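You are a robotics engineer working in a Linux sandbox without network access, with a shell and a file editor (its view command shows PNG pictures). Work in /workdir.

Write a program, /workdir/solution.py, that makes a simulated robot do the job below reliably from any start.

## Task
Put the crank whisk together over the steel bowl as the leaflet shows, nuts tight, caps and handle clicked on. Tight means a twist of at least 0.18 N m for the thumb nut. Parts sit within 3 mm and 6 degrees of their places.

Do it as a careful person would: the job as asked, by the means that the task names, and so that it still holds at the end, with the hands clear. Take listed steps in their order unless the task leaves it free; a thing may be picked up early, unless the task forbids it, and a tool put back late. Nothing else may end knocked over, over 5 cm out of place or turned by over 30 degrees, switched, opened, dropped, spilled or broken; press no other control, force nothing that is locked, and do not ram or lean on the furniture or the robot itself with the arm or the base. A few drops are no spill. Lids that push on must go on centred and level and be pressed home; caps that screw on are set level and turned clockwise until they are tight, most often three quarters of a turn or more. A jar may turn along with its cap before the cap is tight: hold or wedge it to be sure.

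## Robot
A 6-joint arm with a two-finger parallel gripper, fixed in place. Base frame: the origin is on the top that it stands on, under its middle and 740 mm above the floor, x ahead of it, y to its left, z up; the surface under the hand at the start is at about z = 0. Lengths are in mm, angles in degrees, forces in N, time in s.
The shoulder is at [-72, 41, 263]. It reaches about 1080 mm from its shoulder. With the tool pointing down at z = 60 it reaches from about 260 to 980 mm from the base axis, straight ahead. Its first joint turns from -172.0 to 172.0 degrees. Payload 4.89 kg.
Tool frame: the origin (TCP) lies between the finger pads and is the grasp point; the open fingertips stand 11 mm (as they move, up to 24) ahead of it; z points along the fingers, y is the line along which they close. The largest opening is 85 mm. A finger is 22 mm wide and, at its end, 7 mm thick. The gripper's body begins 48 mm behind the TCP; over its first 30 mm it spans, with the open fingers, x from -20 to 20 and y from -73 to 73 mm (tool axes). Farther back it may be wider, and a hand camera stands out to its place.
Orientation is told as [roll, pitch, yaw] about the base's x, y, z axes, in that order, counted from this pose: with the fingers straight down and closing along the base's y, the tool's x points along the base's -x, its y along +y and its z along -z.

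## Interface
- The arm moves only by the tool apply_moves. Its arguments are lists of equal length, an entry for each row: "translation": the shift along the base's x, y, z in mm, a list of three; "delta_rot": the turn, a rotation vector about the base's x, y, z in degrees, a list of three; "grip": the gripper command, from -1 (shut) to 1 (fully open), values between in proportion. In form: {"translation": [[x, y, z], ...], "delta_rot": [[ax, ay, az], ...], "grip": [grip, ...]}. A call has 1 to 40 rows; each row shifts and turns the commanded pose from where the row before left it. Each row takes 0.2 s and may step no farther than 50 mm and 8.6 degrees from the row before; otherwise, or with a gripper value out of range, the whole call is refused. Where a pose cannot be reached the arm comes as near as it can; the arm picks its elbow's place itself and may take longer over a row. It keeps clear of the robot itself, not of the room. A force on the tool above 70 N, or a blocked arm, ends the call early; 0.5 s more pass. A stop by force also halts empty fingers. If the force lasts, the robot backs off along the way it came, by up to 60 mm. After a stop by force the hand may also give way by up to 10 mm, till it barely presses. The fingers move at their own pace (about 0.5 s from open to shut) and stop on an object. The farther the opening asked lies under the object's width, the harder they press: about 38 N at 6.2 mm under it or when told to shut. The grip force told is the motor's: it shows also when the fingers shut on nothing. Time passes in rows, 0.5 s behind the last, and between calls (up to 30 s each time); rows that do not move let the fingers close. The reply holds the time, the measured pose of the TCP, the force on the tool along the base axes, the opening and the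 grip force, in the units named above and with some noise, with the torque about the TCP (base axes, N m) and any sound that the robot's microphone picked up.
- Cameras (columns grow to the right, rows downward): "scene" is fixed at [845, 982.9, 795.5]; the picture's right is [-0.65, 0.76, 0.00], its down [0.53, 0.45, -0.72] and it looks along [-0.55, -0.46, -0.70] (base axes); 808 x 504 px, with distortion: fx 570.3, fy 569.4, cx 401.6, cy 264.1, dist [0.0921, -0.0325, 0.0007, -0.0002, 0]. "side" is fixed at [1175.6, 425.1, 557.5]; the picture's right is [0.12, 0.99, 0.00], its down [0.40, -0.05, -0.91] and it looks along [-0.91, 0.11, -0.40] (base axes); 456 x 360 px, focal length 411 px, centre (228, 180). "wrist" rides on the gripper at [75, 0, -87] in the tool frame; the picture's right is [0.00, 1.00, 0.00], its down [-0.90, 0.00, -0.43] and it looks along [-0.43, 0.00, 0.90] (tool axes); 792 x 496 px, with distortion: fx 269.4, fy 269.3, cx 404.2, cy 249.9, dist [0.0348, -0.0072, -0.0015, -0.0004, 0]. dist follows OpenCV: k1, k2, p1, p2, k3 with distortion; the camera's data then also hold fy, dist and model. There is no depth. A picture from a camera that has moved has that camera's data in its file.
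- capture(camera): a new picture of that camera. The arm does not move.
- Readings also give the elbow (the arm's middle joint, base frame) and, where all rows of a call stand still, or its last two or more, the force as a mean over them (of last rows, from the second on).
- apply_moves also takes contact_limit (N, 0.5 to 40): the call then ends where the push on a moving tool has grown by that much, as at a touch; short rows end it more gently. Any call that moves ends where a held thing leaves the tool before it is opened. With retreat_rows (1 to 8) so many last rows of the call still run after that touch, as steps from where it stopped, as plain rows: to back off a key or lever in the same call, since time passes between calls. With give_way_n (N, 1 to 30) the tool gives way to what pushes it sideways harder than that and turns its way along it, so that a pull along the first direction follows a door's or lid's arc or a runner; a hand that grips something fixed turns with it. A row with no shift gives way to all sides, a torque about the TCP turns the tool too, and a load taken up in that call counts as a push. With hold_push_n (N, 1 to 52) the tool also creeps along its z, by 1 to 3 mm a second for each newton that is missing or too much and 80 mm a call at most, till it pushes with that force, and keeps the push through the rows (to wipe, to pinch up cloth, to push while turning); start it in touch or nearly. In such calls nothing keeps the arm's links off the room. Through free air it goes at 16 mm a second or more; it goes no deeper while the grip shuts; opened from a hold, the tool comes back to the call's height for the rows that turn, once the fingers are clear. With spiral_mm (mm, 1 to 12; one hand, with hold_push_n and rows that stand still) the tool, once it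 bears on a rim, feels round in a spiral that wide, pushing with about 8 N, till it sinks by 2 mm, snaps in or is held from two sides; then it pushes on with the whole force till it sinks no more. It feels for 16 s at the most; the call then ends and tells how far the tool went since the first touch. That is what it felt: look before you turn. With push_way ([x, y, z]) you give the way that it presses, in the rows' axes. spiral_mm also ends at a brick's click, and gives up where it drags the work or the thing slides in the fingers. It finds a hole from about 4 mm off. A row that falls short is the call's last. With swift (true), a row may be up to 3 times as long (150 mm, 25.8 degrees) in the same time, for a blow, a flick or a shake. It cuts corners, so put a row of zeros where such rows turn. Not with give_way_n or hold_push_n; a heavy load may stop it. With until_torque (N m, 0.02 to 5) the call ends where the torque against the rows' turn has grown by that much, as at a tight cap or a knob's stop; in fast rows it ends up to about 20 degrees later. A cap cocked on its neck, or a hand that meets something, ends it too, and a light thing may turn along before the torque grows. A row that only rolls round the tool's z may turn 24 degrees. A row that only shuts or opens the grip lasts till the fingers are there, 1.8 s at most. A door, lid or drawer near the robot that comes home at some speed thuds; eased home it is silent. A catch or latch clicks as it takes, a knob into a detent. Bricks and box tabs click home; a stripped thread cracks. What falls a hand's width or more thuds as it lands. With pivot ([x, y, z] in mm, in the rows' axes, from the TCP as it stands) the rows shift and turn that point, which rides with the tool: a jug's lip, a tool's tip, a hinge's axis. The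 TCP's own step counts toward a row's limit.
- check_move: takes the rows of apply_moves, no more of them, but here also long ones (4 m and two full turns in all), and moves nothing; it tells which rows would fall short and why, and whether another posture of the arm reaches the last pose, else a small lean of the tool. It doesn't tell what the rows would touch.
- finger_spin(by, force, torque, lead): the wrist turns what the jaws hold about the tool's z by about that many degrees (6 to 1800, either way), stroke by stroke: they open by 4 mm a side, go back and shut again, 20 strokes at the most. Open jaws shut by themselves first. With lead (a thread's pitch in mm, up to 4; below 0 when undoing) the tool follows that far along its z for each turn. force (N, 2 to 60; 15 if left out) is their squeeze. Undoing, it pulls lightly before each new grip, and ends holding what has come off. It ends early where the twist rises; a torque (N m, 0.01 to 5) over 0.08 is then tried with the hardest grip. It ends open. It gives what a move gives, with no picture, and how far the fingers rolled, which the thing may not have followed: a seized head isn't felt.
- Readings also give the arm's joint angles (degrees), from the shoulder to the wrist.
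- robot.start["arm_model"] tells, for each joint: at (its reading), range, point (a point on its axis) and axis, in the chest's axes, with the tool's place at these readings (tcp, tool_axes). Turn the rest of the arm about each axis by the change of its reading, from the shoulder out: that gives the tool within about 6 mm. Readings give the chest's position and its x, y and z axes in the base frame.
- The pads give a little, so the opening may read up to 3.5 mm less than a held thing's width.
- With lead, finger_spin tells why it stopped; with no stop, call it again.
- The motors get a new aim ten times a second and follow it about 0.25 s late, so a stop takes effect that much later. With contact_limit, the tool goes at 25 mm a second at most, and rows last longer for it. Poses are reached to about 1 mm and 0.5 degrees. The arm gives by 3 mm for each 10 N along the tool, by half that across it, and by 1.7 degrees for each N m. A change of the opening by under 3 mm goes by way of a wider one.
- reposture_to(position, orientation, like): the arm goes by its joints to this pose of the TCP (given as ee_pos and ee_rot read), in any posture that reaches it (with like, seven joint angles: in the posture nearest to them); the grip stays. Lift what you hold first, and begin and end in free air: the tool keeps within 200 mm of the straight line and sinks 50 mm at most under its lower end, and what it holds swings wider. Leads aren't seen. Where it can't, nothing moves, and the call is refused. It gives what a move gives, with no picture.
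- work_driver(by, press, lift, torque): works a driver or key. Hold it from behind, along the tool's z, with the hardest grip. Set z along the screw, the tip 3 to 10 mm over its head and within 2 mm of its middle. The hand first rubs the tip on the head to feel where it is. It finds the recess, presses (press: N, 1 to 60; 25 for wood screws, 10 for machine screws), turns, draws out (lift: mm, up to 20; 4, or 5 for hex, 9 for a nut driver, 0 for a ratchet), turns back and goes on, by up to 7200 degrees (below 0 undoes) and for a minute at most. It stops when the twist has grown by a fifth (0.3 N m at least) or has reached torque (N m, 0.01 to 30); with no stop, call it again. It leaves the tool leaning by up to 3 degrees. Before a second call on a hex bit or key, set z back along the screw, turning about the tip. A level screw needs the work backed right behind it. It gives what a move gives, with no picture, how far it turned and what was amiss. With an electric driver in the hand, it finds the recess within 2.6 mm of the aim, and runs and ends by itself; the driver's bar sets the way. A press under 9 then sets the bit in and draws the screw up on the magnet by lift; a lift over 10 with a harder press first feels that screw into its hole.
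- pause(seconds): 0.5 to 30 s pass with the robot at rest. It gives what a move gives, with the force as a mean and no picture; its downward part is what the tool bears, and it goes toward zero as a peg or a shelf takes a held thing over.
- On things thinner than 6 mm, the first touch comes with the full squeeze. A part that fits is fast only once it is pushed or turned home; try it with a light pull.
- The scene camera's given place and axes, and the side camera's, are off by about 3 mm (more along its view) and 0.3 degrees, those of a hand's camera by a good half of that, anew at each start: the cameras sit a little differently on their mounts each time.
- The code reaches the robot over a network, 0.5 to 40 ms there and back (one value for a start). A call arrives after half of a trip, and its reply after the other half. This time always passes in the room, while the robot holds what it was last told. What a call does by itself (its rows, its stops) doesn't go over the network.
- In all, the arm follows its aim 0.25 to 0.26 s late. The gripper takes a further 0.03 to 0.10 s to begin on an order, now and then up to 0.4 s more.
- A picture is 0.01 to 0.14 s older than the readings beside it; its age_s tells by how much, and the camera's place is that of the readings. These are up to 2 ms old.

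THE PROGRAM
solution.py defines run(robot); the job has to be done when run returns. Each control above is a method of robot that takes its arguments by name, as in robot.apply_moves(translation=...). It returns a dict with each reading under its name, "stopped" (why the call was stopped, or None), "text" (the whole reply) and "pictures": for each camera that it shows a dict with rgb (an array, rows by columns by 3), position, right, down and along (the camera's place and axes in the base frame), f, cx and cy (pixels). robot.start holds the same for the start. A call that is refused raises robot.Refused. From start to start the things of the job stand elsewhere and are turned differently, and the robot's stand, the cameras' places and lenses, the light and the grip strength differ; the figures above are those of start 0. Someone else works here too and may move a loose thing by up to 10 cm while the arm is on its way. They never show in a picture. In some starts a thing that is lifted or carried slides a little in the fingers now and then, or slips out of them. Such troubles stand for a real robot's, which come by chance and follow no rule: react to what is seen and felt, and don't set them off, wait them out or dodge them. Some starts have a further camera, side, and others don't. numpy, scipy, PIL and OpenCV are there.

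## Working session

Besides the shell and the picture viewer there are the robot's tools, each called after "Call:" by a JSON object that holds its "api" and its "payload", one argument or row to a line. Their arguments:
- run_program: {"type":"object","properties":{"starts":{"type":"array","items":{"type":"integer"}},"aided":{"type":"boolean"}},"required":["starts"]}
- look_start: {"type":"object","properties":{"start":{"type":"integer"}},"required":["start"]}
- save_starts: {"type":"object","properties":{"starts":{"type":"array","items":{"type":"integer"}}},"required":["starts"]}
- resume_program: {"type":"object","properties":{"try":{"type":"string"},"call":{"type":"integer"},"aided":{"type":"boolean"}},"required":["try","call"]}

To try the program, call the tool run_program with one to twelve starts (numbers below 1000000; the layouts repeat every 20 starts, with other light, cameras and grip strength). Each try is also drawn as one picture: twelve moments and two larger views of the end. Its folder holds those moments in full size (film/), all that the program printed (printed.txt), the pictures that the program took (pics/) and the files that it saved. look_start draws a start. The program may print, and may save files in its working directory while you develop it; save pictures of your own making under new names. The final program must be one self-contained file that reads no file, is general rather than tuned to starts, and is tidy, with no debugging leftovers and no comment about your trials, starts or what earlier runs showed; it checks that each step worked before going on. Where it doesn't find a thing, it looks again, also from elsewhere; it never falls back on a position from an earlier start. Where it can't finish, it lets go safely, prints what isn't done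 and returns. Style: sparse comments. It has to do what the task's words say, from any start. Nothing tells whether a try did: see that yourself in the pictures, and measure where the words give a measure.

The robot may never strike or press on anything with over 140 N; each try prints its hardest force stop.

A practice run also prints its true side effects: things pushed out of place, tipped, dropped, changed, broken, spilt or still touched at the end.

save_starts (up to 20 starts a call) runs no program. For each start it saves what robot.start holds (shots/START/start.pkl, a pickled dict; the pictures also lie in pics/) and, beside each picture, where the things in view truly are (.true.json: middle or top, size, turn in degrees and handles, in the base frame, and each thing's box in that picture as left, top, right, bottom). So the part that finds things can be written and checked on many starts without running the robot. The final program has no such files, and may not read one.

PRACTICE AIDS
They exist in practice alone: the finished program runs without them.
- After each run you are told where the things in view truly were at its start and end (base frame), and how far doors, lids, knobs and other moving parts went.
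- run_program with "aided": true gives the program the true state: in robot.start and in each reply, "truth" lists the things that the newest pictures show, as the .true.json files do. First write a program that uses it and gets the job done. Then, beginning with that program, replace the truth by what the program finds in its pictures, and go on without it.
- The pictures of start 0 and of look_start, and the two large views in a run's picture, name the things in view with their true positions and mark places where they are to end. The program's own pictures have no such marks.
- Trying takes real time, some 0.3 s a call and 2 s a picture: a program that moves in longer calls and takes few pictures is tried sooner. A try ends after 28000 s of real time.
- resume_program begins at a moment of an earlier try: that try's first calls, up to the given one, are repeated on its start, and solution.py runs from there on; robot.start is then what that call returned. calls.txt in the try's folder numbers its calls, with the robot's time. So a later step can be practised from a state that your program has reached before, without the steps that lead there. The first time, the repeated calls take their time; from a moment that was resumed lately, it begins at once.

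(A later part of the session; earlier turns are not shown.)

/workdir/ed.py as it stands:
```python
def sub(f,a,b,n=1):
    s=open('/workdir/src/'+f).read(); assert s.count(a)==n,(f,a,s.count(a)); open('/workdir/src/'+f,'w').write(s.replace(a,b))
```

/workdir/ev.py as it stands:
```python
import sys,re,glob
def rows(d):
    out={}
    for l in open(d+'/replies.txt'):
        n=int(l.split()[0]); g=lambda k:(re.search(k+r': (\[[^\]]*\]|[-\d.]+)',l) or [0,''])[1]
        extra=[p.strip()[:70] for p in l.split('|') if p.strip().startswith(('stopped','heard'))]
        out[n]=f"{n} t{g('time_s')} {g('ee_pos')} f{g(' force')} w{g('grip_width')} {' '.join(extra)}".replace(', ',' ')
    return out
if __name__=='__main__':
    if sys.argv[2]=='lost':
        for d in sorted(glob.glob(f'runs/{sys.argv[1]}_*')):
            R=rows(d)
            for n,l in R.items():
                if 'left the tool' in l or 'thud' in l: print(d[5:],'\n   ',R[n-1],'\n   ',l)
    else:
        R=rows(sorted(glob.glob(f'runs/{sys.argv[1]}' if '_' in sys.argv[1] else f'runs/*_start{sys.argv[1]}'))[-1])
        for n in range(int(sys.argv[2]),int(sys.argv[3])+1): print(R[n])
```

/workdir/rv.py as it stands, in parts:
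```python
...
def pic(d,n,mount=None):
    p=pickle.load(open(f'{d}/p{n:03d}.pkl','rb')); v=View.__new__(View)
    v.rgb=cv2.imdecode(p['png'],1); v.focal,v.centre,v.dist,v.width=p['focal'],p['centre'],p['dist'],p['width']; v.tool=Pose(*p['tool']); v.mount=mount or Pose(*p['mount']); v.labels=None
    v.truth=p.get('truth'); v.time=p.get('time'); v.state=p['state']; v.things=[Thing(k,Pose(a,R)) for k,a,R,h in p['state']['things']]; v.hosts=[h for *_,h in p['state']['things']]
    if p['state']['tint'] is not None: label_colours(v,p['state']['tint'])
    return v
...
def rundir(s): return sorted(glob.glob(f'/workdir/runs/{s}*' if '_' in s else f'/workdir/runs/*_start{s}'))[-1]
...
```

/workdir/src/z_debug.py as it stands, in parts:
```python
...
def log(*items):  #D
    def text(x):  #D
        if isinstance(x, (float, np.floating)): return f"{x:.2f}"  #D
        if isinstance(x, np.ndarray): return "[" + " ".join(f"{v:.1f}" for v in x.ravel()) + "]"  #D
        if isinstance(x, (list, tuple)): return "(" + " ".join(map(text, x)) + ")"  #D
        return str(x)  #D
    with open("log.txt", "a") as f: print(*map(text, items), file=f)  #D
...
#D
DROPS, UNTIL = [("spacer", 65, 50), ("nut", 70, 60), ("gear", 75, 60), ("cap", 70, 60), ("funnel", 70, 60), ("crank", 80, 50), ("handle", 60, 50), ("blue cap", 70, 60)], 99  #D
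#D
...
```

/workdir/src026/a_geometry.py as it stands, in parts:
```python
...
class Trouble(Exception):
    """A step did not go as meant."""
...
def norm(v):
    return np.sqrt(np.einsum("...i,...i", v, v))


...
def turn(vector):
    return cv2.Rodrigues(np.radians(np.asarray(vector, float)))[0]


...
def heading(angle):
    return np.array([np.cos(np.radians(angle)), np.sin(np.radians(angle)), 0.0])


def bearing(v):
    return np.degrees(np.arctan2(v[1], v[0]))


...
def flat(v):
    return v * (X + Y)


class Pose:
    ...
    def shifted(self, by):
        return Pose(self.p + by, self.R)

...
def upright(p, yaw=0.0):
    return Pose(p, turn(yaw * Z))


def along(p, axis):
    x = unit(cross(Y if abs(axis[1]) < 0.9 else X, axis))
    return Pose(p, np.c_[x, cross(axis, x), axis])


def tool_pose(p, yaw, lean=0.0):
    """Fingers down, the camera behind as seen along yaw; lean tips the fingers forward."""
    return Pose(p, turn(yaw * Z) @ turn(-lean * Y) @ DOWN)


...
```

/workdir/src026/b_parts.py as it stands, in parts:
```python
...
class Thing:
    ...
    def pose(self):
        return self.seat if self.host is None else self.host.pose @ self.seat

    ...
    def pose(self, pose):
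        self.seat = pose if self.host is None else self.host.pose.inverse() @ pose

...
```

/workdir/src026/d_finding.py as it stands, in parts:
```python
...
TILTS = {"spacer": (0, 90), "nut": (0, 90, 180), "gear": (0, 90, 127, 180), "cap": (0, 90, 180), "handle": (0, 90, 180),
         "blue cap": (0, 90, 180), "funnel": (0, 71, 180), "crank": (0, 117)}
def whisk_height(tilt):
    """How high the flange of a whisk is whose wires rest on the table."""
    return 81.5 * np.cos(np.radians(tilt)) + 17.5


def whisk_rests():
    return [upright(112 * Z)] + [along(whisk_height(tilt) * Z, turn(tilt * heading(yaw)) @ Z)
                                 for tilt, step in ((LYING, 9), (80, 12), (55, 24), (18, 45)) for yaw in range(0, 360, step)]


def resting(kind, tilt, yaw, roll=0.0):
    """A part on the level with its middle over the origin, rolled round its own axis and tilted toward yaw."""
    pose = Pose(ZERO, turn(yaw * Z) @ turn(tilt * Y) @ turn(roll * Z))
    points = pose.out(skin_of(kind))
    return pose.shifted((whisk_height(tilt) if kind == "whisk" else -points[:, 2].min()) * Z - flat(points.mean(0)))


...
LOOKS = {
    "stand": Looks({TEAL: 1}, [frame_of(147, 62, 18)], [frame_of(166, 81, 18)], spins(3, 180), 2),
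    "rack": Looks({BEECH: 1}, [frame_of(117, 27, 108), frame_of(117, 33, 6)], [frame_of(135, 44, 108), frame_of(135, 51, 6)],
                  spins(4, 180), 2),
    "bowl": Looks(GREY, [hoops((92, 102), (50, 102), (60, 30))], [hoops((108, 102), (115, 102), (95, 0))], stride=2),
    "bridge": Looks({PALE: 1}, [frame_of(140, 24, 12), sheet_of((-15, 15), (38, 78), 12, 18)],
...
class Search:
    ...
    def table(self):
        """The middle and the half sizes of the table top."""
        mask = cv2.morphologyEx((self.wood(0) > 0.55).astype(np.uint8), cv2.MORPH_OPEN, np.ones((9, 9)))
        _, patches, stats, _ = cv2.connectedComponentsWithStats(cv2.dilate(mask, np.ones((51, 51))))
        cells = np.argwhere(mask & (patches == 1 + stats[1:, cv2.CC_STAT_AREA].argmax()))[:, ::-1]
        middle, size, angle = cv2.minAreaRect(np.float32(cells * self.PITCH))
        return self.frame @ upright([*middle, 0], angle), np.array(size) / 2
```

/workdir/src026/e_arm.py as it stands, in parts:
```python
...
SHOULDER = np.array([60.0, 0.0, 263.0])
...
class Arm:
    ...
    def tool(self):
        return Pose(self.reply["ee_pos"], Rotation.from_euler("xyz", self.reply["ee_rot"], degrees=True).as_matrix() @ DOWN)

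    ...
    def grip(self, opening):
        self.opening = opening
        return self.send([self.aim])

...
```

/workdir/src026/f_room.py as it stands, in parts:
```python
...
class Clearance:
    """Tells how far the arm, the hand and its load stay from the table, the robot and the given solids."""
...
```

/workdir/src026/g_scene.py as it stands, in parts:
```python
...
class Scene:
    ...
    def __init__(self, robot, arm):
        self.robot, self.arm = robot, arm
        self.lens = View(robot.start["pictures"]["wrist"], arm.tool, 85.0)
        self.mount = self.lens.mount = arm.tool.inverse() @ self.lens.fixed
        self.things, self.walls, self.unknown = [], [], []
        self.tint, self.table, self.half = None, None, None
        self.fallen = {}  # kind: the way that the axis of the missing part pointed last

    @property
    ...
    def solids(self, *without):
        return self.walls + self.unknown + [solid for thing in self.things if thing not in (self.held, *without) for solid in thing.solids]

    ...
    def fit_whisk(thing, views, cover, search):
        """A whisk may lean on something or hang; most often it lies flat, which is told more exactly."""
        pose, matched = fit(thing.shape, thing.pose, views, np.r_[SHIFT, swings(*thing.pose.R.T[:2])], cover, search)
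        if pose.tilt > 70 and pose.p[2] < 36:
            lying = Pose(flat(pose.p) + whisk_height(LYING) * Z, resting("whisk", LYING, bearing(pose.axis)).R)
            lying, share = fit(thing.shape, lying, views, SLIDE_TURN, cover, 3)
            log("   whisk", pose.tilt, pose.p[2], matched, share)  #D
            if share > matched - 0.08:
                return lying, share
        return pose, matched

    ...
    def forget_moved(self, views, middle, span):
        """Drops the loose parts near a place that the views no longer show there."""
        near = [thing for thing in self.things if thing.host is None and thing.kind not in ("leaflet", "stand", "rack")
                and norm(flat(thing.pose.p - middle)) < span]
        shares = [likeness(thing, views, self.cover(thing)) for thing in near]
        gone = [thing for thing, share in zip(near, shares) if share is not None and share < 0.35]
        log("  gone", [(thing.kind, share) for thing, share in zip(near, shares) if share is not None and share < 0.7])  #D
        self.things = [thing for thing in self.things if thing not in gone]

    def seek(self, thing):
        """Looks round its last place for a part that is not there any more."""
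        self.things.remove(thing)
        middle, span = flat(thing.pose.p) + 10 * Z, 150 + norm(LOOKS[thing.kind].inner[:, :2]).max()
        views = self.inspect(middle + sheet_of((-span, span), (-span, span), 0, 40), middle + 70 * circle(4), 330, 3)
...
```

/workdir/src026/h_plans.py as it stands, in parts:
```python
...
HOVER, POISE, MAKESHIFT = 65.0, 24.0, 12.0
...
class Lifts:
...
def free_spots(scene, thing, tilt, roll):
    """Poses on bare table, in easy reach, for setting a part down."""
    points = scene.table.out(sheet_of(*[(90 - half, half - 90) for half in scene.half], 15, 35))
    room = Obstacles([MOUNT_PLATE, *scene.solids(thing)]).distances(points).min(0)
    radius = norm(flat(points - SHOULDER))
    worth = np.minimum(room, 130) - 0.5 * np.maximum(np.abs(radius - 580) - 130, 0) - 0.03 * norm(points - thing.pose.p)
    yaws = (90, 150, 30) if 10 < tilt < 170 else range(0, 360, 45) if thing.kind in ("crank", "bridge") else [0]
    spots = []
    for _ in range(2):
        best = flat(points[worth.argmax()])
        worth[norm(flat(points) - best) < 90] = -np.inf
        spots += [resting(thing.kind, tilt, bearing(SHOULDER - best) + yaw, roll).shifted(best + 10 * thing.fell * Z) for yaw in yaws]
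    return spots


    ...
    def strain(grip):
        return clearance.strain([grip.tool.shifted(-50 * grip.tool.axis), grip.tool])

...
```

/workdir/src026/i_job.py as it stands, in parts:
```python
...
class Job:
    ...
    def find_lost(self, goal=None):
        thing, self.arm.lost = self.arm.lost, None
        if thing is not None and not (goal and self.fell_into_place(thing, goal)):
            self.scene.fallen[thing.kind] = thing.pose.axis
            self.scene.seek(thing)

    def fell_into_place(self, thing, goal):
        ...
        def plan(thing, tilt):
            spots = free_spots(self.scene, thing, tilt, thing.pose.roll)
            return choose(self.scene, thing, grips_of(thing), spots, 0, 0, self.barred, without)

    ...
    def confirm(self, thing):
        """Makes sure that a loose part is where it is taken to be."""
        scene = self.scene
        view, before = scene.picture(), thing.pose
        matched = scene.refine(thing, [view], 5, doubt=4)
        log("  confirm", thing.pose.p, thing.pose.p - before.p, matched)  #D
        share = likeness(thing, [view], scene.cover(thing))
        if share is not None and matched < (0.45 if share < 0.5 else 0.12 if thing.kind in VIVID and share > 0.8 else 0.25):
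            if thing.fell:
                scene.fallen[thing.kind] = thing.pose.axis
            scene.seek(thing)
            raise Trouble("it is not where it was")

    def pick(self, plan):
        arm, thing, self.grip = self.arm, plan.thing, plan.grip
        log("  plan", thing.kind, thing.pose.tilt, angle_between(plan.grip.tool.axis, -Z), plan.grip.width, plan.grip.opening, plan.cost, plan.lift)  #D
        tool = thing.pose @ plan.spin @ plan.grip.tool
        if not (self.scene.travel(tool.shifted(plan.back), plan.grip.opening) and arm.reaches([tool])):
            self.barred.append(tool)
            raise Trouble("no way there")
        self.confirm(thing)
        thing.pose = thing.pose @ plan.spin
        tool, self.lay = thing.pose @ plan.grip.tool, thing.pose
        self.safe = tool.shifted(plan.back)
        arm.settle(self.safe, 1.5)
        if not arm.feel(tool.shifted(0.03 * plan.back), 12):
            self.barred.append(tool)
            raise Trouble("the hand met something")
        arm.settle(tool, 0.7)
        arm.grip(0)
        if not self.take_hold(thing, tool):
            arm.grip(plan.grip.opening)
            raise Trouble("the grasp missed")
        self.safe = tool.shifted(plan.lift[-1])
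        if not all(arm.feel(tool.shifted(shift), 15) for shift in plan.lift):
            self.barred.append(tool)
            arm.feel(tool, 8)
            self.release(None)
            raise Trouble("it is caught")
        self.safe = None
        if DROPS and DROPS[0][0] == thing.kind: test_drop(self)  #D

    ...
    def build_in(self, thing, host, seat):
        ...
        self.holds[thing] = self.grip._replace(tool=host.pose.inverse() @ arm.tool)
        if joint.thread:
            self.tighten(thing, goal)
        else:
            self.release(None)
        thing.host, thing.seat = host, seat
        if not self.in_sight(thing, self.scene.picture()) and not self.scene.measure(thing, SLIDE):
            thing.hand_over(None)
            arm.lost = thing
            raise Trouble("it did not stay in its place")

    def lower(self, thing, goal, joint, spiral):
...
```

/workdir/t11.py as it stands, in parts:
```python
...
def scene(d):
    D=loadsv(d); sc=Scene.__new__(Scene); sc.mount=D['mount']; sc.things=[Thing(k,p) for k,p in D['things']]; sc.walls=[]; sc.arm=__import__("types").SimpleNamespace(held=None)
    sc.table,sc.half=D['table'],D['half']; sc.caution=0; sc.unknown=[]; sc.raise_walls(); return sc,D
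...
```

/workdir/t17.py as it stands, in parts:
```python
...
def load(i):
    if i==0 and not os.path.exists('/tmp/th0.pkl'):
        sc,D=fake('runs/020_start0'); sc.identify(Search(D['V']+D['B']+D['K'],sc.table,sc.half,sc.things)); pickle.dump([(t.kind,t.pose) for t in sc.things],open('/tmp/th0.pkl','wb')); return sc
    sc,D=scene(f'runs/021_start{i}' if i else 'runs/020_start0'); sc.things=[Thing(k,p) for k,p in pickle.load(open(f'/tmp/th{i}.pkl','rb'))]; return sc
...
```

View /workdir/v/a.png

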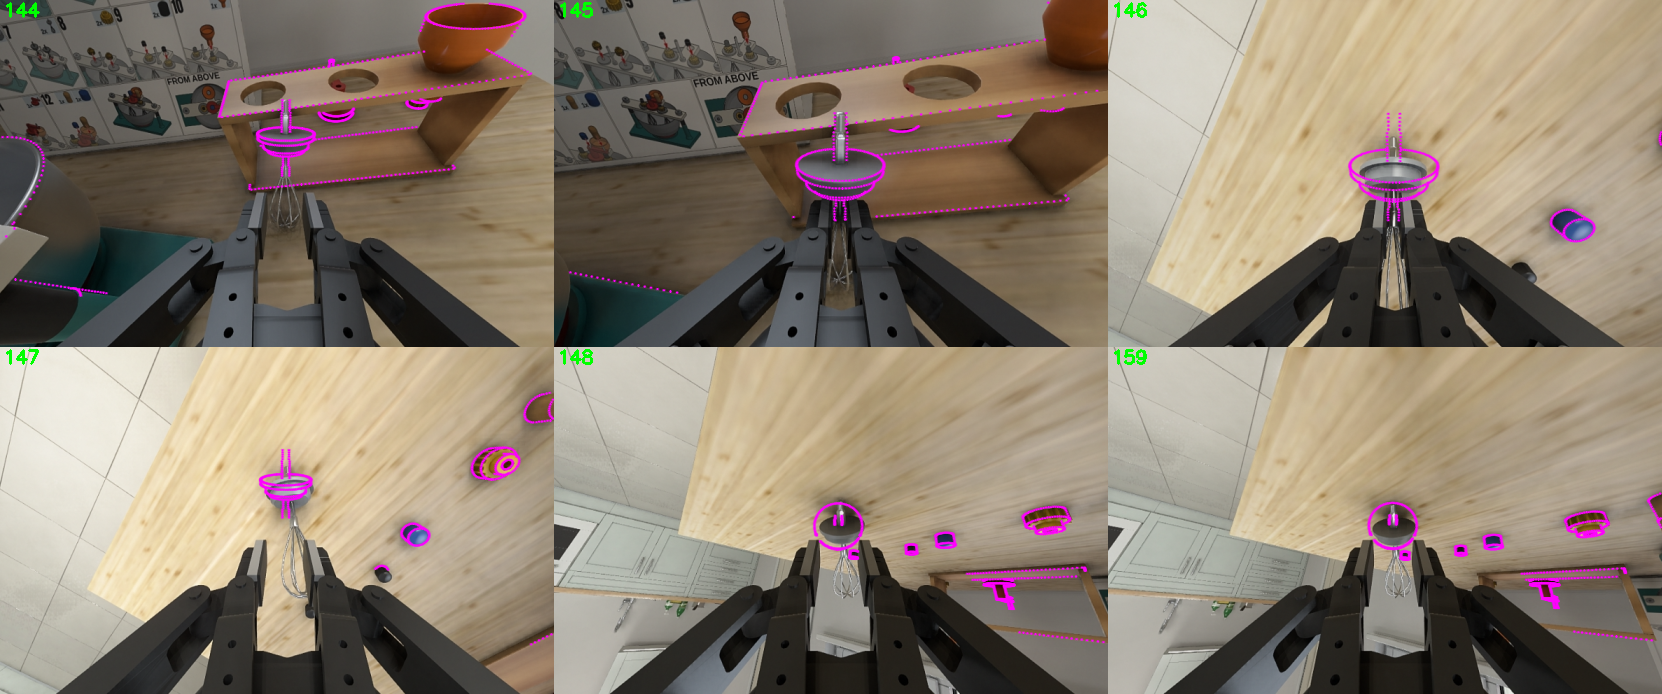

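```bash
cd /workdir && python3 - <<'E'
import rv
d=rv.rundir('16')
for n in (145,146,147,148):
    v=rv.pic(d,n)
    print(n,[t for t in v.truth if 'wire' in t['name']][0])
E
python3 ev.py 16 345 360 | cut -c1-260
```

```text
145 {'name': 'wire whisk', 'centre': [98.0, 655.0, 62.0], 'size': [50.0, 50.0, 131.0], 'yaw': -159.0, 'tilt': 26, 'foot_top_z': [-10.0, 133.0]}
146 {'name': 'wire whisk', 'centre': [432.0, 512.0, 43.0], 'size': [50.0, 50.0, 131.0], 'yaw': 15.0, 'tilt': 129, 'foot_top_z': [-24.0, 111.0]}
147 {'name': 'wire whisk', 'centre': [422.0, 509.0, 43.0], 'size': [50.0, 50.0, 131.0], 'yaw': 12.0, 'tilt': 129, 'foot_top_z': [-21.0, 107.0]}
148 {'name': 'wire whisk', 'centre': [422.0, 509.0, 43.0], 'size': [50.0, 50.0, 131.0], 'yaw': 12.0, 'tilt': 129, 'foot_top_z': [-21.0, 107.0]}
345 t1488.9 [-63.3 408.2 172.2] f[0.1 -0.3 1.0] w9.2 
346 t1489.8 [-63.3 408.2 172.2] f[0.6 -0.3 0.5] w27.7 
347 t1492.0 [-101.9 449.1 204.2] f[0.0 -0.3 -0.2] w27.7 
348 t1507.5 [149.2 605.5 99.2] f[0.3 -0.2 -0.3] w24.3 
349 t1511.7 [109.2 644.4 71.2] f[0.4 0.3 0.1] w24.3 
350 t1512.4 [108.0 645.8 71.3] f[0.4 -0.6 0.1] w24.3 
351 t1513.3 [107.9 646.0 71.8] f[-0.1 0.8 3.1] w10.2 
352 t1515.3 [122.0 645.6 82.5] f[0.7 0.6 -0.8] w9.4 
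353 t1518.8 [121.9 646.1 140.6] f[-0.2 -0.7 0.1] w9.4 
354 t1524.8 [429.8 503.5 61.1] f[-0.7 -0.3 0.8] w8.8 
355 t1526.3 [429.8 503.8 60.0] f[-0.4 -0.2 0.5] w8.8 stopped in row 3: the force on the tool changed by as much as was aske
356 t1528.8 [429.9 504.2 59.6] f[-0.6 0.2 4.3] w8.8 
357 t1529.6 [430.3 503.7 59.7] f[-2.3 -0.2 3.3] w8.8 
358 t1530.5 [430.1 503.7 58.7] f[0.3 -0.2 0.2] w25.8 
359 t1532.6 [425.3 510.1 123.7] f[0.7 1.0 0.0] w25.8 
360 t1536.8 [416.7 403.6 85.0] f[0.3 0.4 0.9] w26.8 
```

```bash
cd /workdir && cat src/b_parts.py; sed -n 1,140p src/d_finding.py
```

```text
# ---------------------------------------------------------------- the parts and the hand

POST, SPINDLE, TAB, CRANK_ARM = 128.0, 42.0, 64.0, 50.0


def turned(*sections, hole=0.0):
    """A round part from its sections: radius, bottom, top."""
    rods = [rod(*section) for section in sections]
    edges = [rim(r, z, face) for r, low, high in sections for z, face in ((low, -1), (high, 1))]
    if hole:
        edges.append(rim(hole, sections[-1][2], hole=True))
    return Shape(rods, edges, rods)


def both(make):
    return [item for side in (-1, 1) for item in make(side)]


STAND_RODS = both(lambda s: [rod(11, 30, 93, s * POST), rod(4, 93, 158, s * POST)])
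CRANK_SOLIDS = [rod(29, 0, 10), box((0, 56.5), (-7, 7), (37, 45)), rod(10.6, 10, 45), rod(3, 45, 63, CRANK_ARM)]
LEVER = Shape(CRANK_SOLIDS, [rim(2.8, 62.5, x=CRANK_ARM), *[
    edge for z, face in ((45, 1), (37, -1)) for edge in (
        np.roll(rim(6.8, z, face, CRANK_ARM), 7, 0)[:14],
        *both(lambda s: [ridge([10, 7 * s, z], [50, 7 * s, z], face * Z, s * Y, 1.5)]))]], CRANK_SOLIDS[3:])
RACK_ENDS = both(lambda s: [box((s * 119 - 5, s * 119 + 5), (-33, 33), (8, 104))])
SHEET = Pose(ZERO, turn(59.5 * X))
SHAPES = {
    "stand": Shape(
        [box((-155, 155), (-70, 70), (0, 18)), rod(63, 18, 23), *both(lambda s: [rod(15, 18, 30, s * POST)]), *STAND_RODS],
        [top_ridges((-154.5, 154.5), (-69.5, 69.5), 16.5), *both(lambda s: [rim(11, 93, x=s * POST)])], STAND_RODS),
    "ring": Shape([rod(56, 0, 11)], [rim(56, 11), rim(56, 0, -1), rim(44, 11, hole=True)], [rod(56, 0, 11)]),
    "bowl": Shape([rod(44, 0, 12), rod(75, 12, 30), rod(88, 30, 55), rod(100, 55, 103)], [rim(101, 102)],
                  cover=[rod(62, 12, 30), rod(80, 30, 55), rod(88, 55, 80), rod(94, 80, 102)]),
    "spacer": turned((11, 0, 40), hole=4.5),
    "bridge": Shape(
        [box((-147, 147), (-29, 29), (0, 12)), box((-20, 20), (29, 84), (0, 12)), rod(9, 12, 16), rod(4, 16, 73)],
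        [top_ridges((-147, 147), (-29, 29), 12), top_ridges((-20, 20), (28, 84), 12), rim(11.5, 12, y=TAB, hole=True),
         *both(lambda s: [rim(5, 12, x=s * POST, hole=True), rim(21.25, 12, x=s * SPINDLE, hole=True)])]),
    "nut": turned((9, 0, 4), (14.7, 4, 16), hole=4.4),
    "whisk": Shape([rod(17.5, -99, -72), rod(11, -72, -55), rod(4.5, -55, -12), rod(20.5, -12, 0), rod(25, 0, 4), rod(4, 4, 32)],
                   [rim(25, 0, -1), rim(25, 4), rim(20.5, -8, -1), rim(16.5, -12, -1)],
                   [rod(25, 0, 4), rod(20.5, -8, 0), rod(2.6, -28, -12), rod(3.6, -39, -28), rod(3.7, 4, 22), rod(3, 22, 32)],
                   [rod(2.6, -39, -12), rod(16.5, -12, -8), rod(20.5, -8, 0), rod(25, 0, 4), rod(3, 4, 32)]),
    "gear": turned((14.3, 0, 10), (9, 10, 18), hole=4.1),
    "cap": turned((8, 0, 12.2)),
    "funnel": Shape([rod(11, 0, 26), rod(21, 26, 38), rod(29, 38, 63)], [rim(29, 63), rim(10.5, 0, -1)],
                    [rod(29, 52, 63), rod(10.8, 2, 22)], [rod(10.5, 0, 28), rod(14, 28, 38), rod(20, 38, 51), rod(29, 51, 63)]),
    "crank": Shape(CRANK_SOLIDS, [rim(29, 10), rim(29, 0, -1), rim(10.6, 45), rim(4.5, 45, hole=True), LEVER.edges], CRANK_SOLIDS[2:]),
    "handle": turned((11, 0, 19), (11.7, 19, 33.5)),
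    "blue cap": turned((10.5, 0, 14.2)),
    "rack": Shape([box((-124, 124), (-33, 33), (104, 112)), box((-124, 124), (-40, 40), (0, 8)), *RACK_ENDS],
                  [top_ridges((-124, 124), (-33, 33), 112), top_ridges((-124, 124), (-40, 40), 8)]),
    "leaflet": Shape([box((-218, 218), (0, 308), (-10, 8)).moved(SHEET), box((-218, 218), (0, 195), (0, 3))]),
}


class Thing:
    """A thing on the table, or on its host once it is built in."""

    def __init__(self, kind, pose, score=1.0):
        self.kind, self.shape, self.score = kind, SHAPES[kind], score
        self.host, self.seat, self.fell = None, pose, False

    @property
    def pose(self):
        return self.seat if self.host is None else self.host.pose @ self.seat

    @pose.setter
    def pose(self, pose):
        self.seat = pose if self.host is None else self.host.pose.inverse() @ pose

    def hand_over(self, host):
        pose, self.host = self.pose, host
        self.pose = pose

    @property
    def skin(self):
        return self.pose.out(skin_of(self.kind))

    @property
    def solids(self):
        return [solid.moved(self.pose) for solid in self.shape.solids]

    @property
    def cover(self):
        return [solid.moved(self.pose) for solid in self.shape.cover]


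@functools.lru_cache(maxsize=None)
def skin_of(kind):
    return np.vstack([solid.skin(5 if solid.half.max() < 35 else 14) for solid in SHAPES[kind].solids])


def tip_ahead(width):
    return np.sqrt(57.15 ** 2 - (width / 2 - 6) ** 2) - 32.85


def finger_solids(width):
    tip, half = tip_ahead(width), width / 2
    return both(lambda s: [box((-11, 11), sorted((s * half, s * (half + 8))), (tip - 9, tip)),
                           box((-11, 11), sorted((s * half, s * (half + 13))), (tip - 38, tip - 9))])


def knuckle_solids(width):
    tip, half = tip_ahead(width), width / 2
    return [box((-20, 20), (-63 - 0.14 * width, 63 + 0.14 * width), (-95, -52)),
            *both(lambda s: [box((-14, 14), sorted((s * half, s * (half + 23))), (tip - 46, tip - 35)),
                             box((-19.5, 19.5), sorted((s * 0.5 * half, s * (0.75 * half + 43))), (-52, tip - 44))])]


HOUSING = [rod(39, -150, -86), box((-58, -30), (-18, 18), (-126, -82)), box((30, 70), (-17, 17), (-124, -89)),
           box((66, 100), (-17, 17), (-119, -82))]


@functools.lru_cache(maxsize=None)
def hand_skin(width):
    """Points on the fingers, and on the rest of the hand."""
    return (np.vstack([solid.skin(6) for solid in finger_solids(width)]),
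            np.vstack([solid.skin(13) for solid in knuckle_solids(width) + HOUSING]))


# ---------------------------------------------------------------- finding things by their colours

UNSEEN, WOOD, BEECH, TEAL, BLUE, RED, ORANGE, YELLOW, PALE, DARK, OTHER = range(11)


def tints(rgb):
    r, g, b = np.log(cv2.GaussianBlur(rgb.astype(np.float32), (0, 0), 0.6) + 6).transpose(2, 0, 1)
    return np.dstack([r - g, b - g, g])


def table_tint(views, middle):
    """The table's colour as this camera renders it."""
    points = middle + sheet_of((-300, 300), (-300, 300), 0, 13)
    seen = np.vstack([sample(tints(view.rgb), view.project(points[view.shows(points)])) for view in views])
    warmth = seen[:, 0] - seen[:, 1]
    return np.median(seen[warmth >= np.percentile(warmth, 45)], axis=0) * np.float32([1, 1, 0])


def label_colours(view, tint):
    """Gives each pixel of the view a colour name, judged against the table's colour and brightness."""
    a, b, light = (tints(view.rgb) - tint).transpose(2, 0, 1)
    wood = (np.abs(a) < 0.055) & (np.abs(b + 0.01) < 0.09)

    def spread(image):
        small = cv2.resize(image.astype(np.float32), None, fx=0.125, fy=0.125, interpolation=cv2.INTER_AREA)
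        return cv2.GaussianBlur(small, (0, 0), 4) + 0.02 * cv2.GaussianBlur(small, (0, 0), 25)

    shade = light - cv2.resize((spread(light * wood) + 1e-5 * np.median(light)) / (spread(wood) + 1e-5), light.shape[::-1])
    tests = {BLUE: (b > 0.48) & (a < -0.25), TEAL: a < -0.45, RED: (a > 0.6) & (b > -0.12), ORANGE: a > 0.32, YELLOW: b < -0.42,
             DARK: (shade < -0.5) & (b > 0.06), PALE: (b > 0.09) & (a < -0.04), BEECH: (a > 0.065) & (b < -0.06), WOOD: wood}
    view.labels = np.select(list(tests.values()), list(tests), OTHER).astype(np.uint8)
    height, width = light.shape
    pixels = np.dstack(np.meshgrid(np.arange(1.5, width, 4), np.arange(1.5, height, 4)))
    hand = hidden_by(view.hand, view.camera.p + 400 * view.rays(pixels), view.camera.p).astype(np.uint8)
    view.labels[cv2.resize(cv2.dilate(hand, np.ones((3, 3))), (width, height)) > 0] = UNSEEN
    return view


def sheet_of(x, y, z, gap):
    return np.array([[u, v, z] for u in np.linspace(*x, int(np.ptp(x) / gap) + 2) for v in np.linspace(*y, int(np.ptp(y) / gap) + 2)])


def frame_of(x, y, z):
    points = sheet_of((-x, x), (-y, y), z, 30)
    return points[(np.abs(points[:, :2]) > [x - 1, y - 1]).any(1)]


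def hoops(*sizes):
    return np.vstack([radius * circle(int(np.clip(radius, 3, 16))) + z * Z for radius, z in sizes])


def spins(step, period=360):
    return [upright(ZERO, yaw) for yaw in np.arange(0, period, step)]


LYING = 85
TILTS = {"spacer": (0, 90), "nut": (0, 90, 180), "gear": (0, 90, 127, 180), "cap": (0, 90, 180), "handle": (0, 90, 180),
         "blue cap": (0, 90, 180), "funnel": (0, 71, 180), "crank": (0, 117)}


def whisk_height(tilt):
    """How high the flange of a whisk is whose wires rest on the table."""
    return 81.5 * np.cos(np.radians(tilt)) + 17.5


def whisk_rests():
    return [upright(112 * Z)] + [along(whisk_height(tilt) * Z, turn(tilt * heading(yaw)) @ Z)
                                 for tilt, step in ((LYING, 9), (80, 12), (55, 24), (18, 45)) for yaw in range(0, 360, step)]


def resting(kind, tilt, yaw, roll=0.0):
    """A part on the level with its middle over the origin, rolled round its own axis and tilted toward yaw."""
    pose = Pose(ZERO, turn(yaw * Z) @ turn(tilt * Y) @ turn(roll * Z))
    points = pose.out(skin_of(kind))
    return pose.shifted((whisk_height(tilt) if kind == "whisk" else -points[:, 2].min()) * Z - flat(points.mean(0)))


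@functools.lru_cache(maxsize=None)
def tumbles(kind):
    """The ways in which a part may come to rest after a fall."""
    if kind not in TILTS:
        return LOOKS[kind].rests
    if kind == "crank":
        return [resting(kind, tilt, yaw, roll) for tilt, roll in ((0, 0), (117, 90), (117, -90)) for yaw in range(0, 360, 15)]
    return [resting(kind, tilt, yaw) for tilt in TILTS[kind] for yaw in (range(0, 360, 24) if tilt % 180 else [0])]


class Looks:
    """A thing's colours, points in it that show them, points round it that do not, and the ways it may rest."""

    def __init__(self, colours, inner, outer, rests=(Pose(),), stride=1):
        self.colours = tuple(float(colours.get(label, 0)) for label in range(OTHER + 1))
        self.inner, self.outer, self.rests, self.stride = np.vstack(inner), np.vstack(outer), rests, stride


GREY, BLACK, PRINT = {PALE: 1, DARK: 1}, {DARK: 1, PALE: 0.3}, {label: 1 for label in range(TEAL, OTHER + 1)}
LOOKS = {
    "stand": Looks({TEAL: 1}, [frame_of(147, 62, 18)], [frame_of(166, 81, 18)], spins(3, 180), 2),
    "rack": Looks({BEECH: 1}, [frame_of(117, 27, 108), frame_of(117, 33, 6)], [frame_of(135, 44, 108), frame_of(135, 51, 6)],
                  spins(4, 180), 2),
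    "bowl": Looks(GREY, [hoops((92, 102), (50, 102), (60, 30))], [hoops((108, 102), (115, 102), (95, 0))], stride=2),
    "bridge": Looks({PALE: 1}, [frame_of(140, 24, 12), sheet_of((-15, 15), (38, 78), 12, 18)],
                    [frame_of(157, 39, 12), sheet_of((-42, 42), (-8, 8), 6, 90), sheet_of((-30, 30), (55, 75), 12, 70)],
                    spins(4), 2),
    "leaflet": Looks(PRINT, [SHEET.out(frame_of(204, 70, 0) + 76 * Y)], [SHEET.out(frame_of(222, 70, 0) + 76 * Y)[[*range(6), *range(-6, 0)]],
                                                                         np.outer(np.linspace(-200, 200, 15), X) - 10 * Y],
                     [upright(ZERO, side + yaw) for side in range(0, 360, 90) for yaw in (-4, -2, 0, 2, 4)], 2),
    "funnel": Looks({ORANGE: 1, RED: 0.7}, [hoops((23, 60), (22, 54), (12, 42))], [hoops((36, 60), (36, 54))], [Pose(84 * Z)]),
    "ring": Looks({RED: 1}, [hoops((50, 6))], [hoops((34, 6), (66, 6))]),
    "crank": Looks({RED: 1}, [hoops((22, 6)), [[0, 0, 24]], sheet_of((16, 52), (-3, 3), 42, 8)],
                   [hoops((37, 6)), sheet_of((36, 56), (-14, 14), 42, 30)], spins(10)),
    "whisk": Looks({PALE: 1, DARK: 0.8}, [hoops((21, 2), (10, -8), (3, -60), (6, -78)), np.outer([*range(8, 30, 5), *range(-50, -15, 3)], Z)],
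                   [radius * circle(8) + z * Z for radius, z in ((26, 32), (38, 0), (26, -36), (30, -76))], whisk_rests()),
    "spacer": Looks(BLACK, [hoops((7, 6), (7, 18), (7, 36))], [hoops((18, 18), (18, 36))]),
    "nut": Looks({PALE: 1, DARK: 0.5}, [hoops((11, 12), (10, 6))], [hoops((21, 12))]),
    "gear": Looks({YELLOW: 1}, [hoops((10, 6), (7, 12))], [hoops((21, 6))]),
    "cap": Looks(BLACK, [hoops((4.5, 6), (4.5, 12))], [hoops((14, 12))]),
    "handle": Looks({BEECH: 1}, [hoops((7, 6), (7, 18), (7, 30))], [hoops((18, 18), (18, 30))]),
    "blue cap": Looks({BLUE: 1}, [hoops((6, 6), (6, 12))], [hoops((17, 12))]),
}


def likeness(thing, views, solids):
    """The share of a thing's inner points that show its colours, or None if it is out of sight."""
    looks = LOOKS[thing.kind]
    points = thing.pose.out(looks.inner)
    pixels = [view.project(points[view.shows(points, solids)]).round().astype(int) for view in views]
    shown = np.concatenate([view.labels[uv[:, 1], uv[:, 0]] for view, uv in zip(views, pixels)])
    shown = shown[shown != UNSEEN]
    return np.mean(np.array(looks.colours)[shown] > 0) if len(shown) >= 0.4 * len(points) else None


def apart(thing, obstacles):
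    """Whether a thing can be where it seems to be, with these obstacles round it."""
    points = thing.pose.out(LOOKS[thing.kind].inner)
    return obstacles.gap(points.mean(0)[None]) > 1 and (thing.kind != "whisk" or thing.pose.tilt < 8 or obstacles.gap(points) > -4)
```

```bash
cd /workdir && cat > t50.py <<'E'
import rv,glob,re,pickle
for d in sorted(glob.glob('runs/02[3-9]_start*')):
    try: L=open(d+'/log.txt').read().splitlines()
    except: continue
    for i,l in enumerate(L):
        m=re.match(r'\s+plan whisk (\S+) (\S+) (\S+) (\S+) (\S+)',l)
        if m and float(m[5])>=12:
            pics=[int(x.split()[1]) for x in L[i:i+14] if x.startswith('   pic')][:4]
            out=[]
            for n in pics:
                p=pickle.load(open(f'{d}/p{n:03d}.pkl','rb'))
                out.append([t['tilt'] for t in p['truth'] or [] if 'wire' in t['name']])
            print(d[5:],m.groups(),[x.split()[1] for x in L[i:i+5] if 'width' in x],out)
E
python3 t50.py; python3 t42.py 2>&1 | grep -i whisk | cut -c1-200
```

```text
023_start1 ('60.00', '27', '5.80', '([7.0', '12.1') ['7.80'] [[0, 85], [0, 85], [0, 85], [0, 12]]
024_start6 ('17.83', '30.00', '7', '25', '15.20') ['5.80'] [[0, 17], [0, 18], [0, 1], [0, 0]]
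025_start11 ('85.00', '105.00', '7', '25', '16.03') ['9.20'] [[0, 85], [0, 85], [0, 85], [0, 86]]
025_start13 ('85.00', '90.00', '7', '25', '16.31') ['8.90'] [[86, 0], [86, 0], [86, 0], [85, 0]]
025_start17 ('81.33', '90.00', '7', '25', '16.21') ['9.00'] [[82, 0], [82, 0], [86, 0], [86, 0]]
025_start17 ('81.40', '90.00', '7', '25', '16.12') [] [[86, 0], [86, 0], [86, 0], [86, 0]]
025_start17 ('85.00', '90.00', '7', '25', '16.60') ['8.70'] [[86, 0], [86, 0], [86, 0], [86, 0]]
025_start17 ('85.30', '90.00', '9', '27', '13.58') ['8.70'] [[86, 0], [86, 0], [86, 0], [85, 0]]
025_start2 ('85.00', '90.00', '33', '51', '23.46') [] [[0, 95], [0, 95], [0, 95], [0, 95]]
025_start2 ('85.00', '90.00', '7', '25', '14.24') ['9.10'] [[0, 95], [0, 94], [0, 94], [0, 86]]
025_start7 ('79.65', '105.00', '7', '25', '16.22') ['8.50'] [[85, 80], [85, 81], [85, 89], [85, 85]]
025_start7 ('85.00', '105.00', '50', '68', '18.05') ['49.10'] [[85, 0], [85, 0], [85, 0], [86, 0]]
027_start11 ('85.00', '105.00', '7', '25', '16.20') ['9.20'] [[0, 85], [0, 85], [0, 85], [0, 86]]
027_start16 ('26.88', '90.00', '7', '25', '15.00') ['10.20'] [[26, 0], [26, 0], [129, 0], [129, 0]]
023_start9 whisk tcp [739.9 148.7  92.2] from 54 [('wire whisk', [635.0, 52.0, 22.0], 85)]
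025_start13 whisk tcp [559.5  62.7 136.2] from 159 [('wire whisk', [557.0, 48.0, 22.0], 85)]
```

```bash
cd /workdir && cat ed.py
python3 - <<'E'
from ed import sub
sub('z_debug.py','''DROPS, UNTIL = [("spacer", 65, 50), ("nut", 70, 60), ("gear", 75, 60), ("cap", 70, 60), ("funnel", 70, 60), ("crank", 80, 50), ("handle", 60, 50), ("blue cap", 70, 60)], 99''','DROPS, UNTIL = [], 99')
sub('d_finding.py','LYING = 85\n','LYING, NOSED = 85, 129\n')
sub('d_finding.py','''    """How high the flange of a whisk is whose wires rest on the table."""
    return 81.5 * np.cos(np.radians(tilt)) + 17.5
''','''    """How high the flange of a whisk is whose wires, or else whose spindle, rest on the table."""
    return 22.0 if tilt > 105 else 81.5 * np.cos(np.radians(tilt)) + 17.5
''')
sub('d_finding.py','''def whisk_rests():
    return [upright(112 * Z)] + [along(whisk_height(tilt) * Z, turn(tilt * heading(yaw)) @ Z)
                                 for tilt, step in ((LYING, 9), (80, 12), (55, 24), (18, 45)) for yaw in range(0, 360, step)]
''','''def whisk_rests(*tilts):
    return [along(whisk_height(tilt) * Z, turn(tilt * heading(yaw)) @ Z) for tilt, step in tilts for yaw in range(0, 360, step)]
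''')
sub('d_finding.py','''    if kind not in TILTS:
        return LOOKS[kind].rests
''','''    if kind not in TILTS:
        return [*LOOKS[kind].rests, *(whisk_rests((NOSED, 12)) if kind == "whisk" else [])]
''')
sub('d_finding.py','''(30, -76))], whisk_rests()),''','''(30, -76))],
                   [upright(112 * Z), *whisk_rests((LYING, 9), (80, 12), (55, 24), (18, 45))]),''')
sub('g_scene.py','''            lying = Pose(flat(pose.p) + whisk_height(LYING) * Z, resting("whisk", LYING, bearing(pose.axis)).R)
''','''            tilt = LYING if pose.tilt < 105 else NOSED
            lying = Pose(flat(pose.p) + whisk_height(tilt) * Z, resting("whisk", tilt, bearing(pose.axis)).R)
''')
sub('g_scene.py','''        self.fallen = {}  # kind: the way that the axis of the missing part pointed last
''','''        self.sought, self.fallen = set(), {}  # fallen: for a kind that may have tumbled, the way that its axis pointed last
''')
sub('g_scene.py','''        self.things = [thing for thing in self.things if thing not in gone]

    def seek(self, thing):
        """Looks round its last place for a part that is not there any more."""
        self.things.remove(thing)
''','''        for thing in gone:
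            self.forget(thing)

    def forget(self, thing):
        self.things.remove(thing)
        if thing.fell or thing.kind in self.sought:
            self.fallen[thing.kind] = thing.pose.axis

    def seek(self, thing):
        """Looks round its last place for a part that is not there any more."""
        self.forget(thing)
        self.sought.add(thing.kind)
''')
sub('i_job.py','''            self.scene.fallen[thing.kind] = thing.pose.axis
            self.scene.seek(thing)
''','''            thing.fell = True
            self.scene.seek(thing)
''')
sub('i_job.py','''            if thing.fell:
                scene.fallen[thing.kind] = thing.pose.axis
''','')
sub('i_job.py','''            arm.grip(plan.grip.opening)
            raise Trouble("the grasp missed")''','''            arm.lost = thing
            arm.grip(plan.grip.opening)
            raise Trouble("the grasp missed")''')
sub('h_plans.py','''    radius = norm(flat(points - SHOULDER))
    worth = np.minimum(room, 130) - 0.5 * np.maximum(np.abs(radius - 580) - 130, 0) - 0.03 * norm(points - thing.pose.p)
    yaws = (90, 150, 30) if 10 < tilt < 170 else range(0, 360, 45) if thing.kind in ("crank", "bridge") else [0]
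    spots = []
    for _ in range(2):
        best = flat(points[worth.argmax()])
        worth[norm(flat(points) - best) < 90] = -np.inf
        spots += [resting(thing.kind, tilt, bearing(SHOULDER - best) + yaw, roll).shifted(best + 10 * thing.fell * Z) for yaw in yaws]
    return spots
''','''    radius, trip, lying = norm(flat(points - SHOULDER)), norm(flat(points - thing.pose.p)), 10 < tilt < 170
    worth = np.minimum(room, 130) - 0.5 * np.maximum(np.abs(radius - 580) - 130, 0) - 0.03 * trip - 999 * (trip < 50)
    yaws = (90, 150, 30) if lying else range(0, 360, 45) if thing.kind in ("crank", "bridge") else [0]
    spots = []
    for _ in range(6 if lying else 2):
        best = flat(points[worth.argmax()])
        worth[norm(flat(points) - best) < 90] = -np.inf
        spots += [resting(thing.kind, tilt, bearing(SHOULDER - best) + yaw, roll).shifted(best + 10 * thing.fell * Z) for yaw in yaws]
    if lying:
        clearance = Clearance(scene.solids(thing), 45)
        spots = sorted(spots, key=lambda spot: max(strain_to_right(clearance, spot), 0.8))[:6]
    return spots


def strain_to_right(clearance, pose):
    """How tight it is for the hand to take a lying part aslant from the side of its top."""
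    tools = [tool_pose(flat(pose.p) + 30 * Z, bearing(pose.axis) + yaw, lean) for yaw, lean in ((0, -45), (180, 45))]
    return min(clearance.strain([tool.shifted(-HOVER * tool.axis), tool]) for tool in tools)
''')
E
grep -n "def tool_pose" -A6 src/a_geometry.py; grep -n "at_height\|cluttered" src/*.py; cat t49.py; sed -n 140,236p src/d_finding.py
```

```text
def sub(f,a,b,n=1):
    s=open('/workdir/src/'+f).read(); assert s.count(a)==n,(f,a,s.count(a)); open('/workdir/src/'+f,'w').write(s.replace(a,b))
119:def tool_pose(p, yaw, lean=0.0):
120-    """Fingers down, the camera behind as seen along yaw; lean tips the fingers forward."""
121-    return Pose(p, turn(yaw * Z) @ turn(-lean * Y) @ DOWN)
122-
123-
124-class Solid:
125-    """A box, or a cylinder along its z, given by its half sizes."""
src/c_vision.py:38:    def at_height(self, pixels, z):
src/d_finding.py:219:    def cluttered(self):
from sc import *
sc,v=scene_at(rundir('4'),107); J=Job.__new__(Job); J.scene=sc; J.barred=[]
t=[t for t in sc.all('nut') if t.host is None][0]; t.fell=True
print(t.pose.p,t.pose.tilt,t.pose.roll,righted('nut',t.pose.tilt))
G=grips_of(t); print([(round(angle_between(g.tool.axis,-Z)),g.opening,round(g.cost,1)) for g in G[:14]])
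spots=free_spots(sc,t,0,t.pose.roll); print([(s.p.round(),s.tilt) for s in spots])
for g in G[:16]: print(round(angle_between(g.tool.axis,-Z)),len(placings(sc,t,g.tool,g.width+10,spots,0,0,2)),end=' | ')
pl=J.plan_to_move([t]); print(pl.cost,angle_between(pl.grip.tool.axis,-Z))
print('--- 15')
sc,v=scene_at(rundir('15'),84); st=sc.all('stand')[0]; t=sc.all('nut')[0]
print(nut_room(sc,st.pose))
C=Clearance(sc.solids(t),38)
for side in (-1,1):
    print(st.pose.out([side*POST,0,0]).round())
    for z in (173,215):
        row=[]
        for yaw in range(0,360,30):
            tool=tool_pose(st.pose.out([side*POST,0,z]),yaw); q=posture(tool,30)
            row.append((round(C.of_hand(tool)),round(C.of_arm(q)),round(leeway(q))) if q is not None else None)
        print(z,row)

def silhouette(view, solids):
    mask = np.zeros(view.labels.shape, np.uint8)
    for solid in solids:
        points = solid.skin(max(solid.half[:2].max() / 2, 5))
        points = points[view.camera.into(points)[:, 2] > 20]
        if len(points) > 2:
            cv2.fillConvexPoly(mask, cv2.convexHull(view.project(points).round().astype(np.int32)), 1)
    return cv2.dilate(mask, np.ones((5, 5))) > 0


class Search:
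    """Gathers the colours of several views on level slices of the space over a rectangle of the table."""
    PITCH, LAYER, MARGIN = 3.0, 6, 96

    def __init__(self, views, frame, half, known=()):
        self.views, self.labels = views, [view.labels.copy() for view in views]
        self.size = 8 * np.ceil(np.array(half) / self.PITCH / 4).astype(int)
        self.frame = frame @ Pose(np.r_[-(self.size - 1) / 2 * self.PITCH, 0])
        self.known, self.slices, self.sums = [], {}, {}
        for view, labels in zip(views, self.labels):
            labels[silhouette(view, [MOUNT_PLATE, BASE_COLUMN]) & (labels != WOOD) & (labels != RED)] = UNSEEN
        for thing in known:
            self.explain(thing)

    def explain(self, thing):
        """Takes the pixels that a known thing accounts for out of the evidence."""
        own = (np.array(LOOKS[thing.kind].colours) > 0) | (np.arange(OTHER + 1) == OTHER)
        for view, labels in zip(self.views, self.labels):
            mask = silhouette(view, thing.solids)
            labels[mask] *= ~own[labels[mask]]
        self.known.append(thing)
        self.sums = {}

    def evidence(self, colours, layer):
        """For each cell of a slice: the least and the most that the views leave for the share of these colours."""
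        if layer not in self.slices:
            x, y = np.meshgrid(*[np.arange(1.5, count, 4) * self.PITCH for count in self.size])
            points = self.frame.out(np.dstack([x, y, np.full(x.shape, layer * self.LAYER)]))
            self.slices[layer] = [np.float32([*view.project(points).transpose(2, 0, 1), view.focal[0] / norm(points - view.camera.p)])
                                  for view in self.views]
        if (colours, layer) not in self.sums:
            tables = np.pad(np.float32([colours, np.arange(OTHER + 1) > 0]), ((0, 0), (0, 255 - OTHER)))
            total = np.zeros((2, *self.size[::-1]), np.float32)
            for coarse, labels in zip(self.slices[layer], self.labels):
                u, v, weight = (cv2.resize(layer_map, tuple(self.size)) for layer_map in coarse)
                shown = cv2.remap(labels, u, v, cv2.INTER_NEAREST)
                total += [weight * cv2.LUT(shown, table) for table in tables]
            self.sums[colours, layer] = [np.pad((total[0] + 0.08 * doubt) / (total[1] + 0.08), self.MARGIN, constant_values=doubt)
                                         for doubt in (0.0, 0.5)]
        return self.sums[colours, layer]

    def mean(self, looks, points, which):
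        cells = np.rint(points[points[:, 2] > -3] / [self.PITCH, self.PITCH, self.LAYER]).astype(int) + [self.MARGIN, self.MARGIN, 0]
        return sum(self.evidence(looks.colours, k)[which][j:j + self.size[1]:looks.stride, i:i + self.size[0]:looks.stride]
                   for i, j, k in cells) / len(cells)

    def candidates(self, kind, rests, most, least=0.2):
        """The places that look most like this kind of thing, best first."""
        looks, self.sums = LOOKS[kind], {}
        scores = np.array([np.int16(1000 * (self.mean(looks, rest.out(looks.inner), 0) - self.mean(looks, rest.out(looks.outer), 1)))
                           for rest in rests])
        taken, found = Obstacles([solid for thing in self.known for solid in thing.cover]), []
        reach = int(max(norm(looks.inner[:, :2]).max(), 15) / self.PITCH / looks.stride) + 1
        for _ in range(8 * most):
            k, j, i = np.unravel_index(scores.argmax(), scores.shape)
            if scores[k, j, i] < 1000 * least or len(found) == most:
                break
            thing = Thing(kind, self.frame @ rests[k].shifted(self.PITCH * looks.stride * np.array([i, j, 0])), scores[k, j, i] / 1000)
            if apart(thing, taken):
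                found.append(thing)
            similar = [kind in TILTS or rest.axis @ rests[k].axis > 0.85 for rest in rests]
            scores[similar, max(j - reach, 0):j + reach + 1, max(i - reach, 0):i + reach + 1] = 0
        return found

    def wood(self, layer):
        share = self.evidence(tuple(float(label == WOOD) for label in range(OTHER + 1)), layer)[0]
        return share[self.MARGIN:-self.MARGIN, self.MARGIN:-self.MARGIN]

    def cluttered(self):
        """Whether something is there that no known thing accounts for."""
        share = self.evidence(tuple(float(label > WOOD) for label in range(OTHER + 1)), 1)[0]
        return cv2.erode(share, np.ones((4, 4))).max() > 0.75

    def doubtful(self):
        """Places that are not seen to be bare table."""
        cells = np.argwhere(cv2.blur(self.wood(1), (3, 3))[12:-12, 12:-12] < 0.5)[:, ::-1] + 12
        cells = np.unique(cells // 8, axis=0) * 8 + 3.5
        return self.frame.out(np.c_[cells * self.PITCH, np.full(len(cells), 10)])

    def table(self):
        """The middle and the half sizes of the table top."""
        mask = cv2.morphologyEx((self.wood(0) > 0.55).astype(np.uint8), cv2.MORPH_OPEN, np.ones((9, 9)))
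        _, patches, stats, _ = cv2.connectedComponentsWithStats(cv2.dilate(mask, np.ones((51, 51))))
        cells = np.argwhere(mask & (patches == 1 + stats[1:, cv2.CC_STAT_AREA].argmax()))[:, ::-1]
        middle, size, angle = cv2.minAreaRect(np.float32(cells * self.PITCH))
        return self.frame @ upright([*middle, 0], angle), np.array(size) / 2
```

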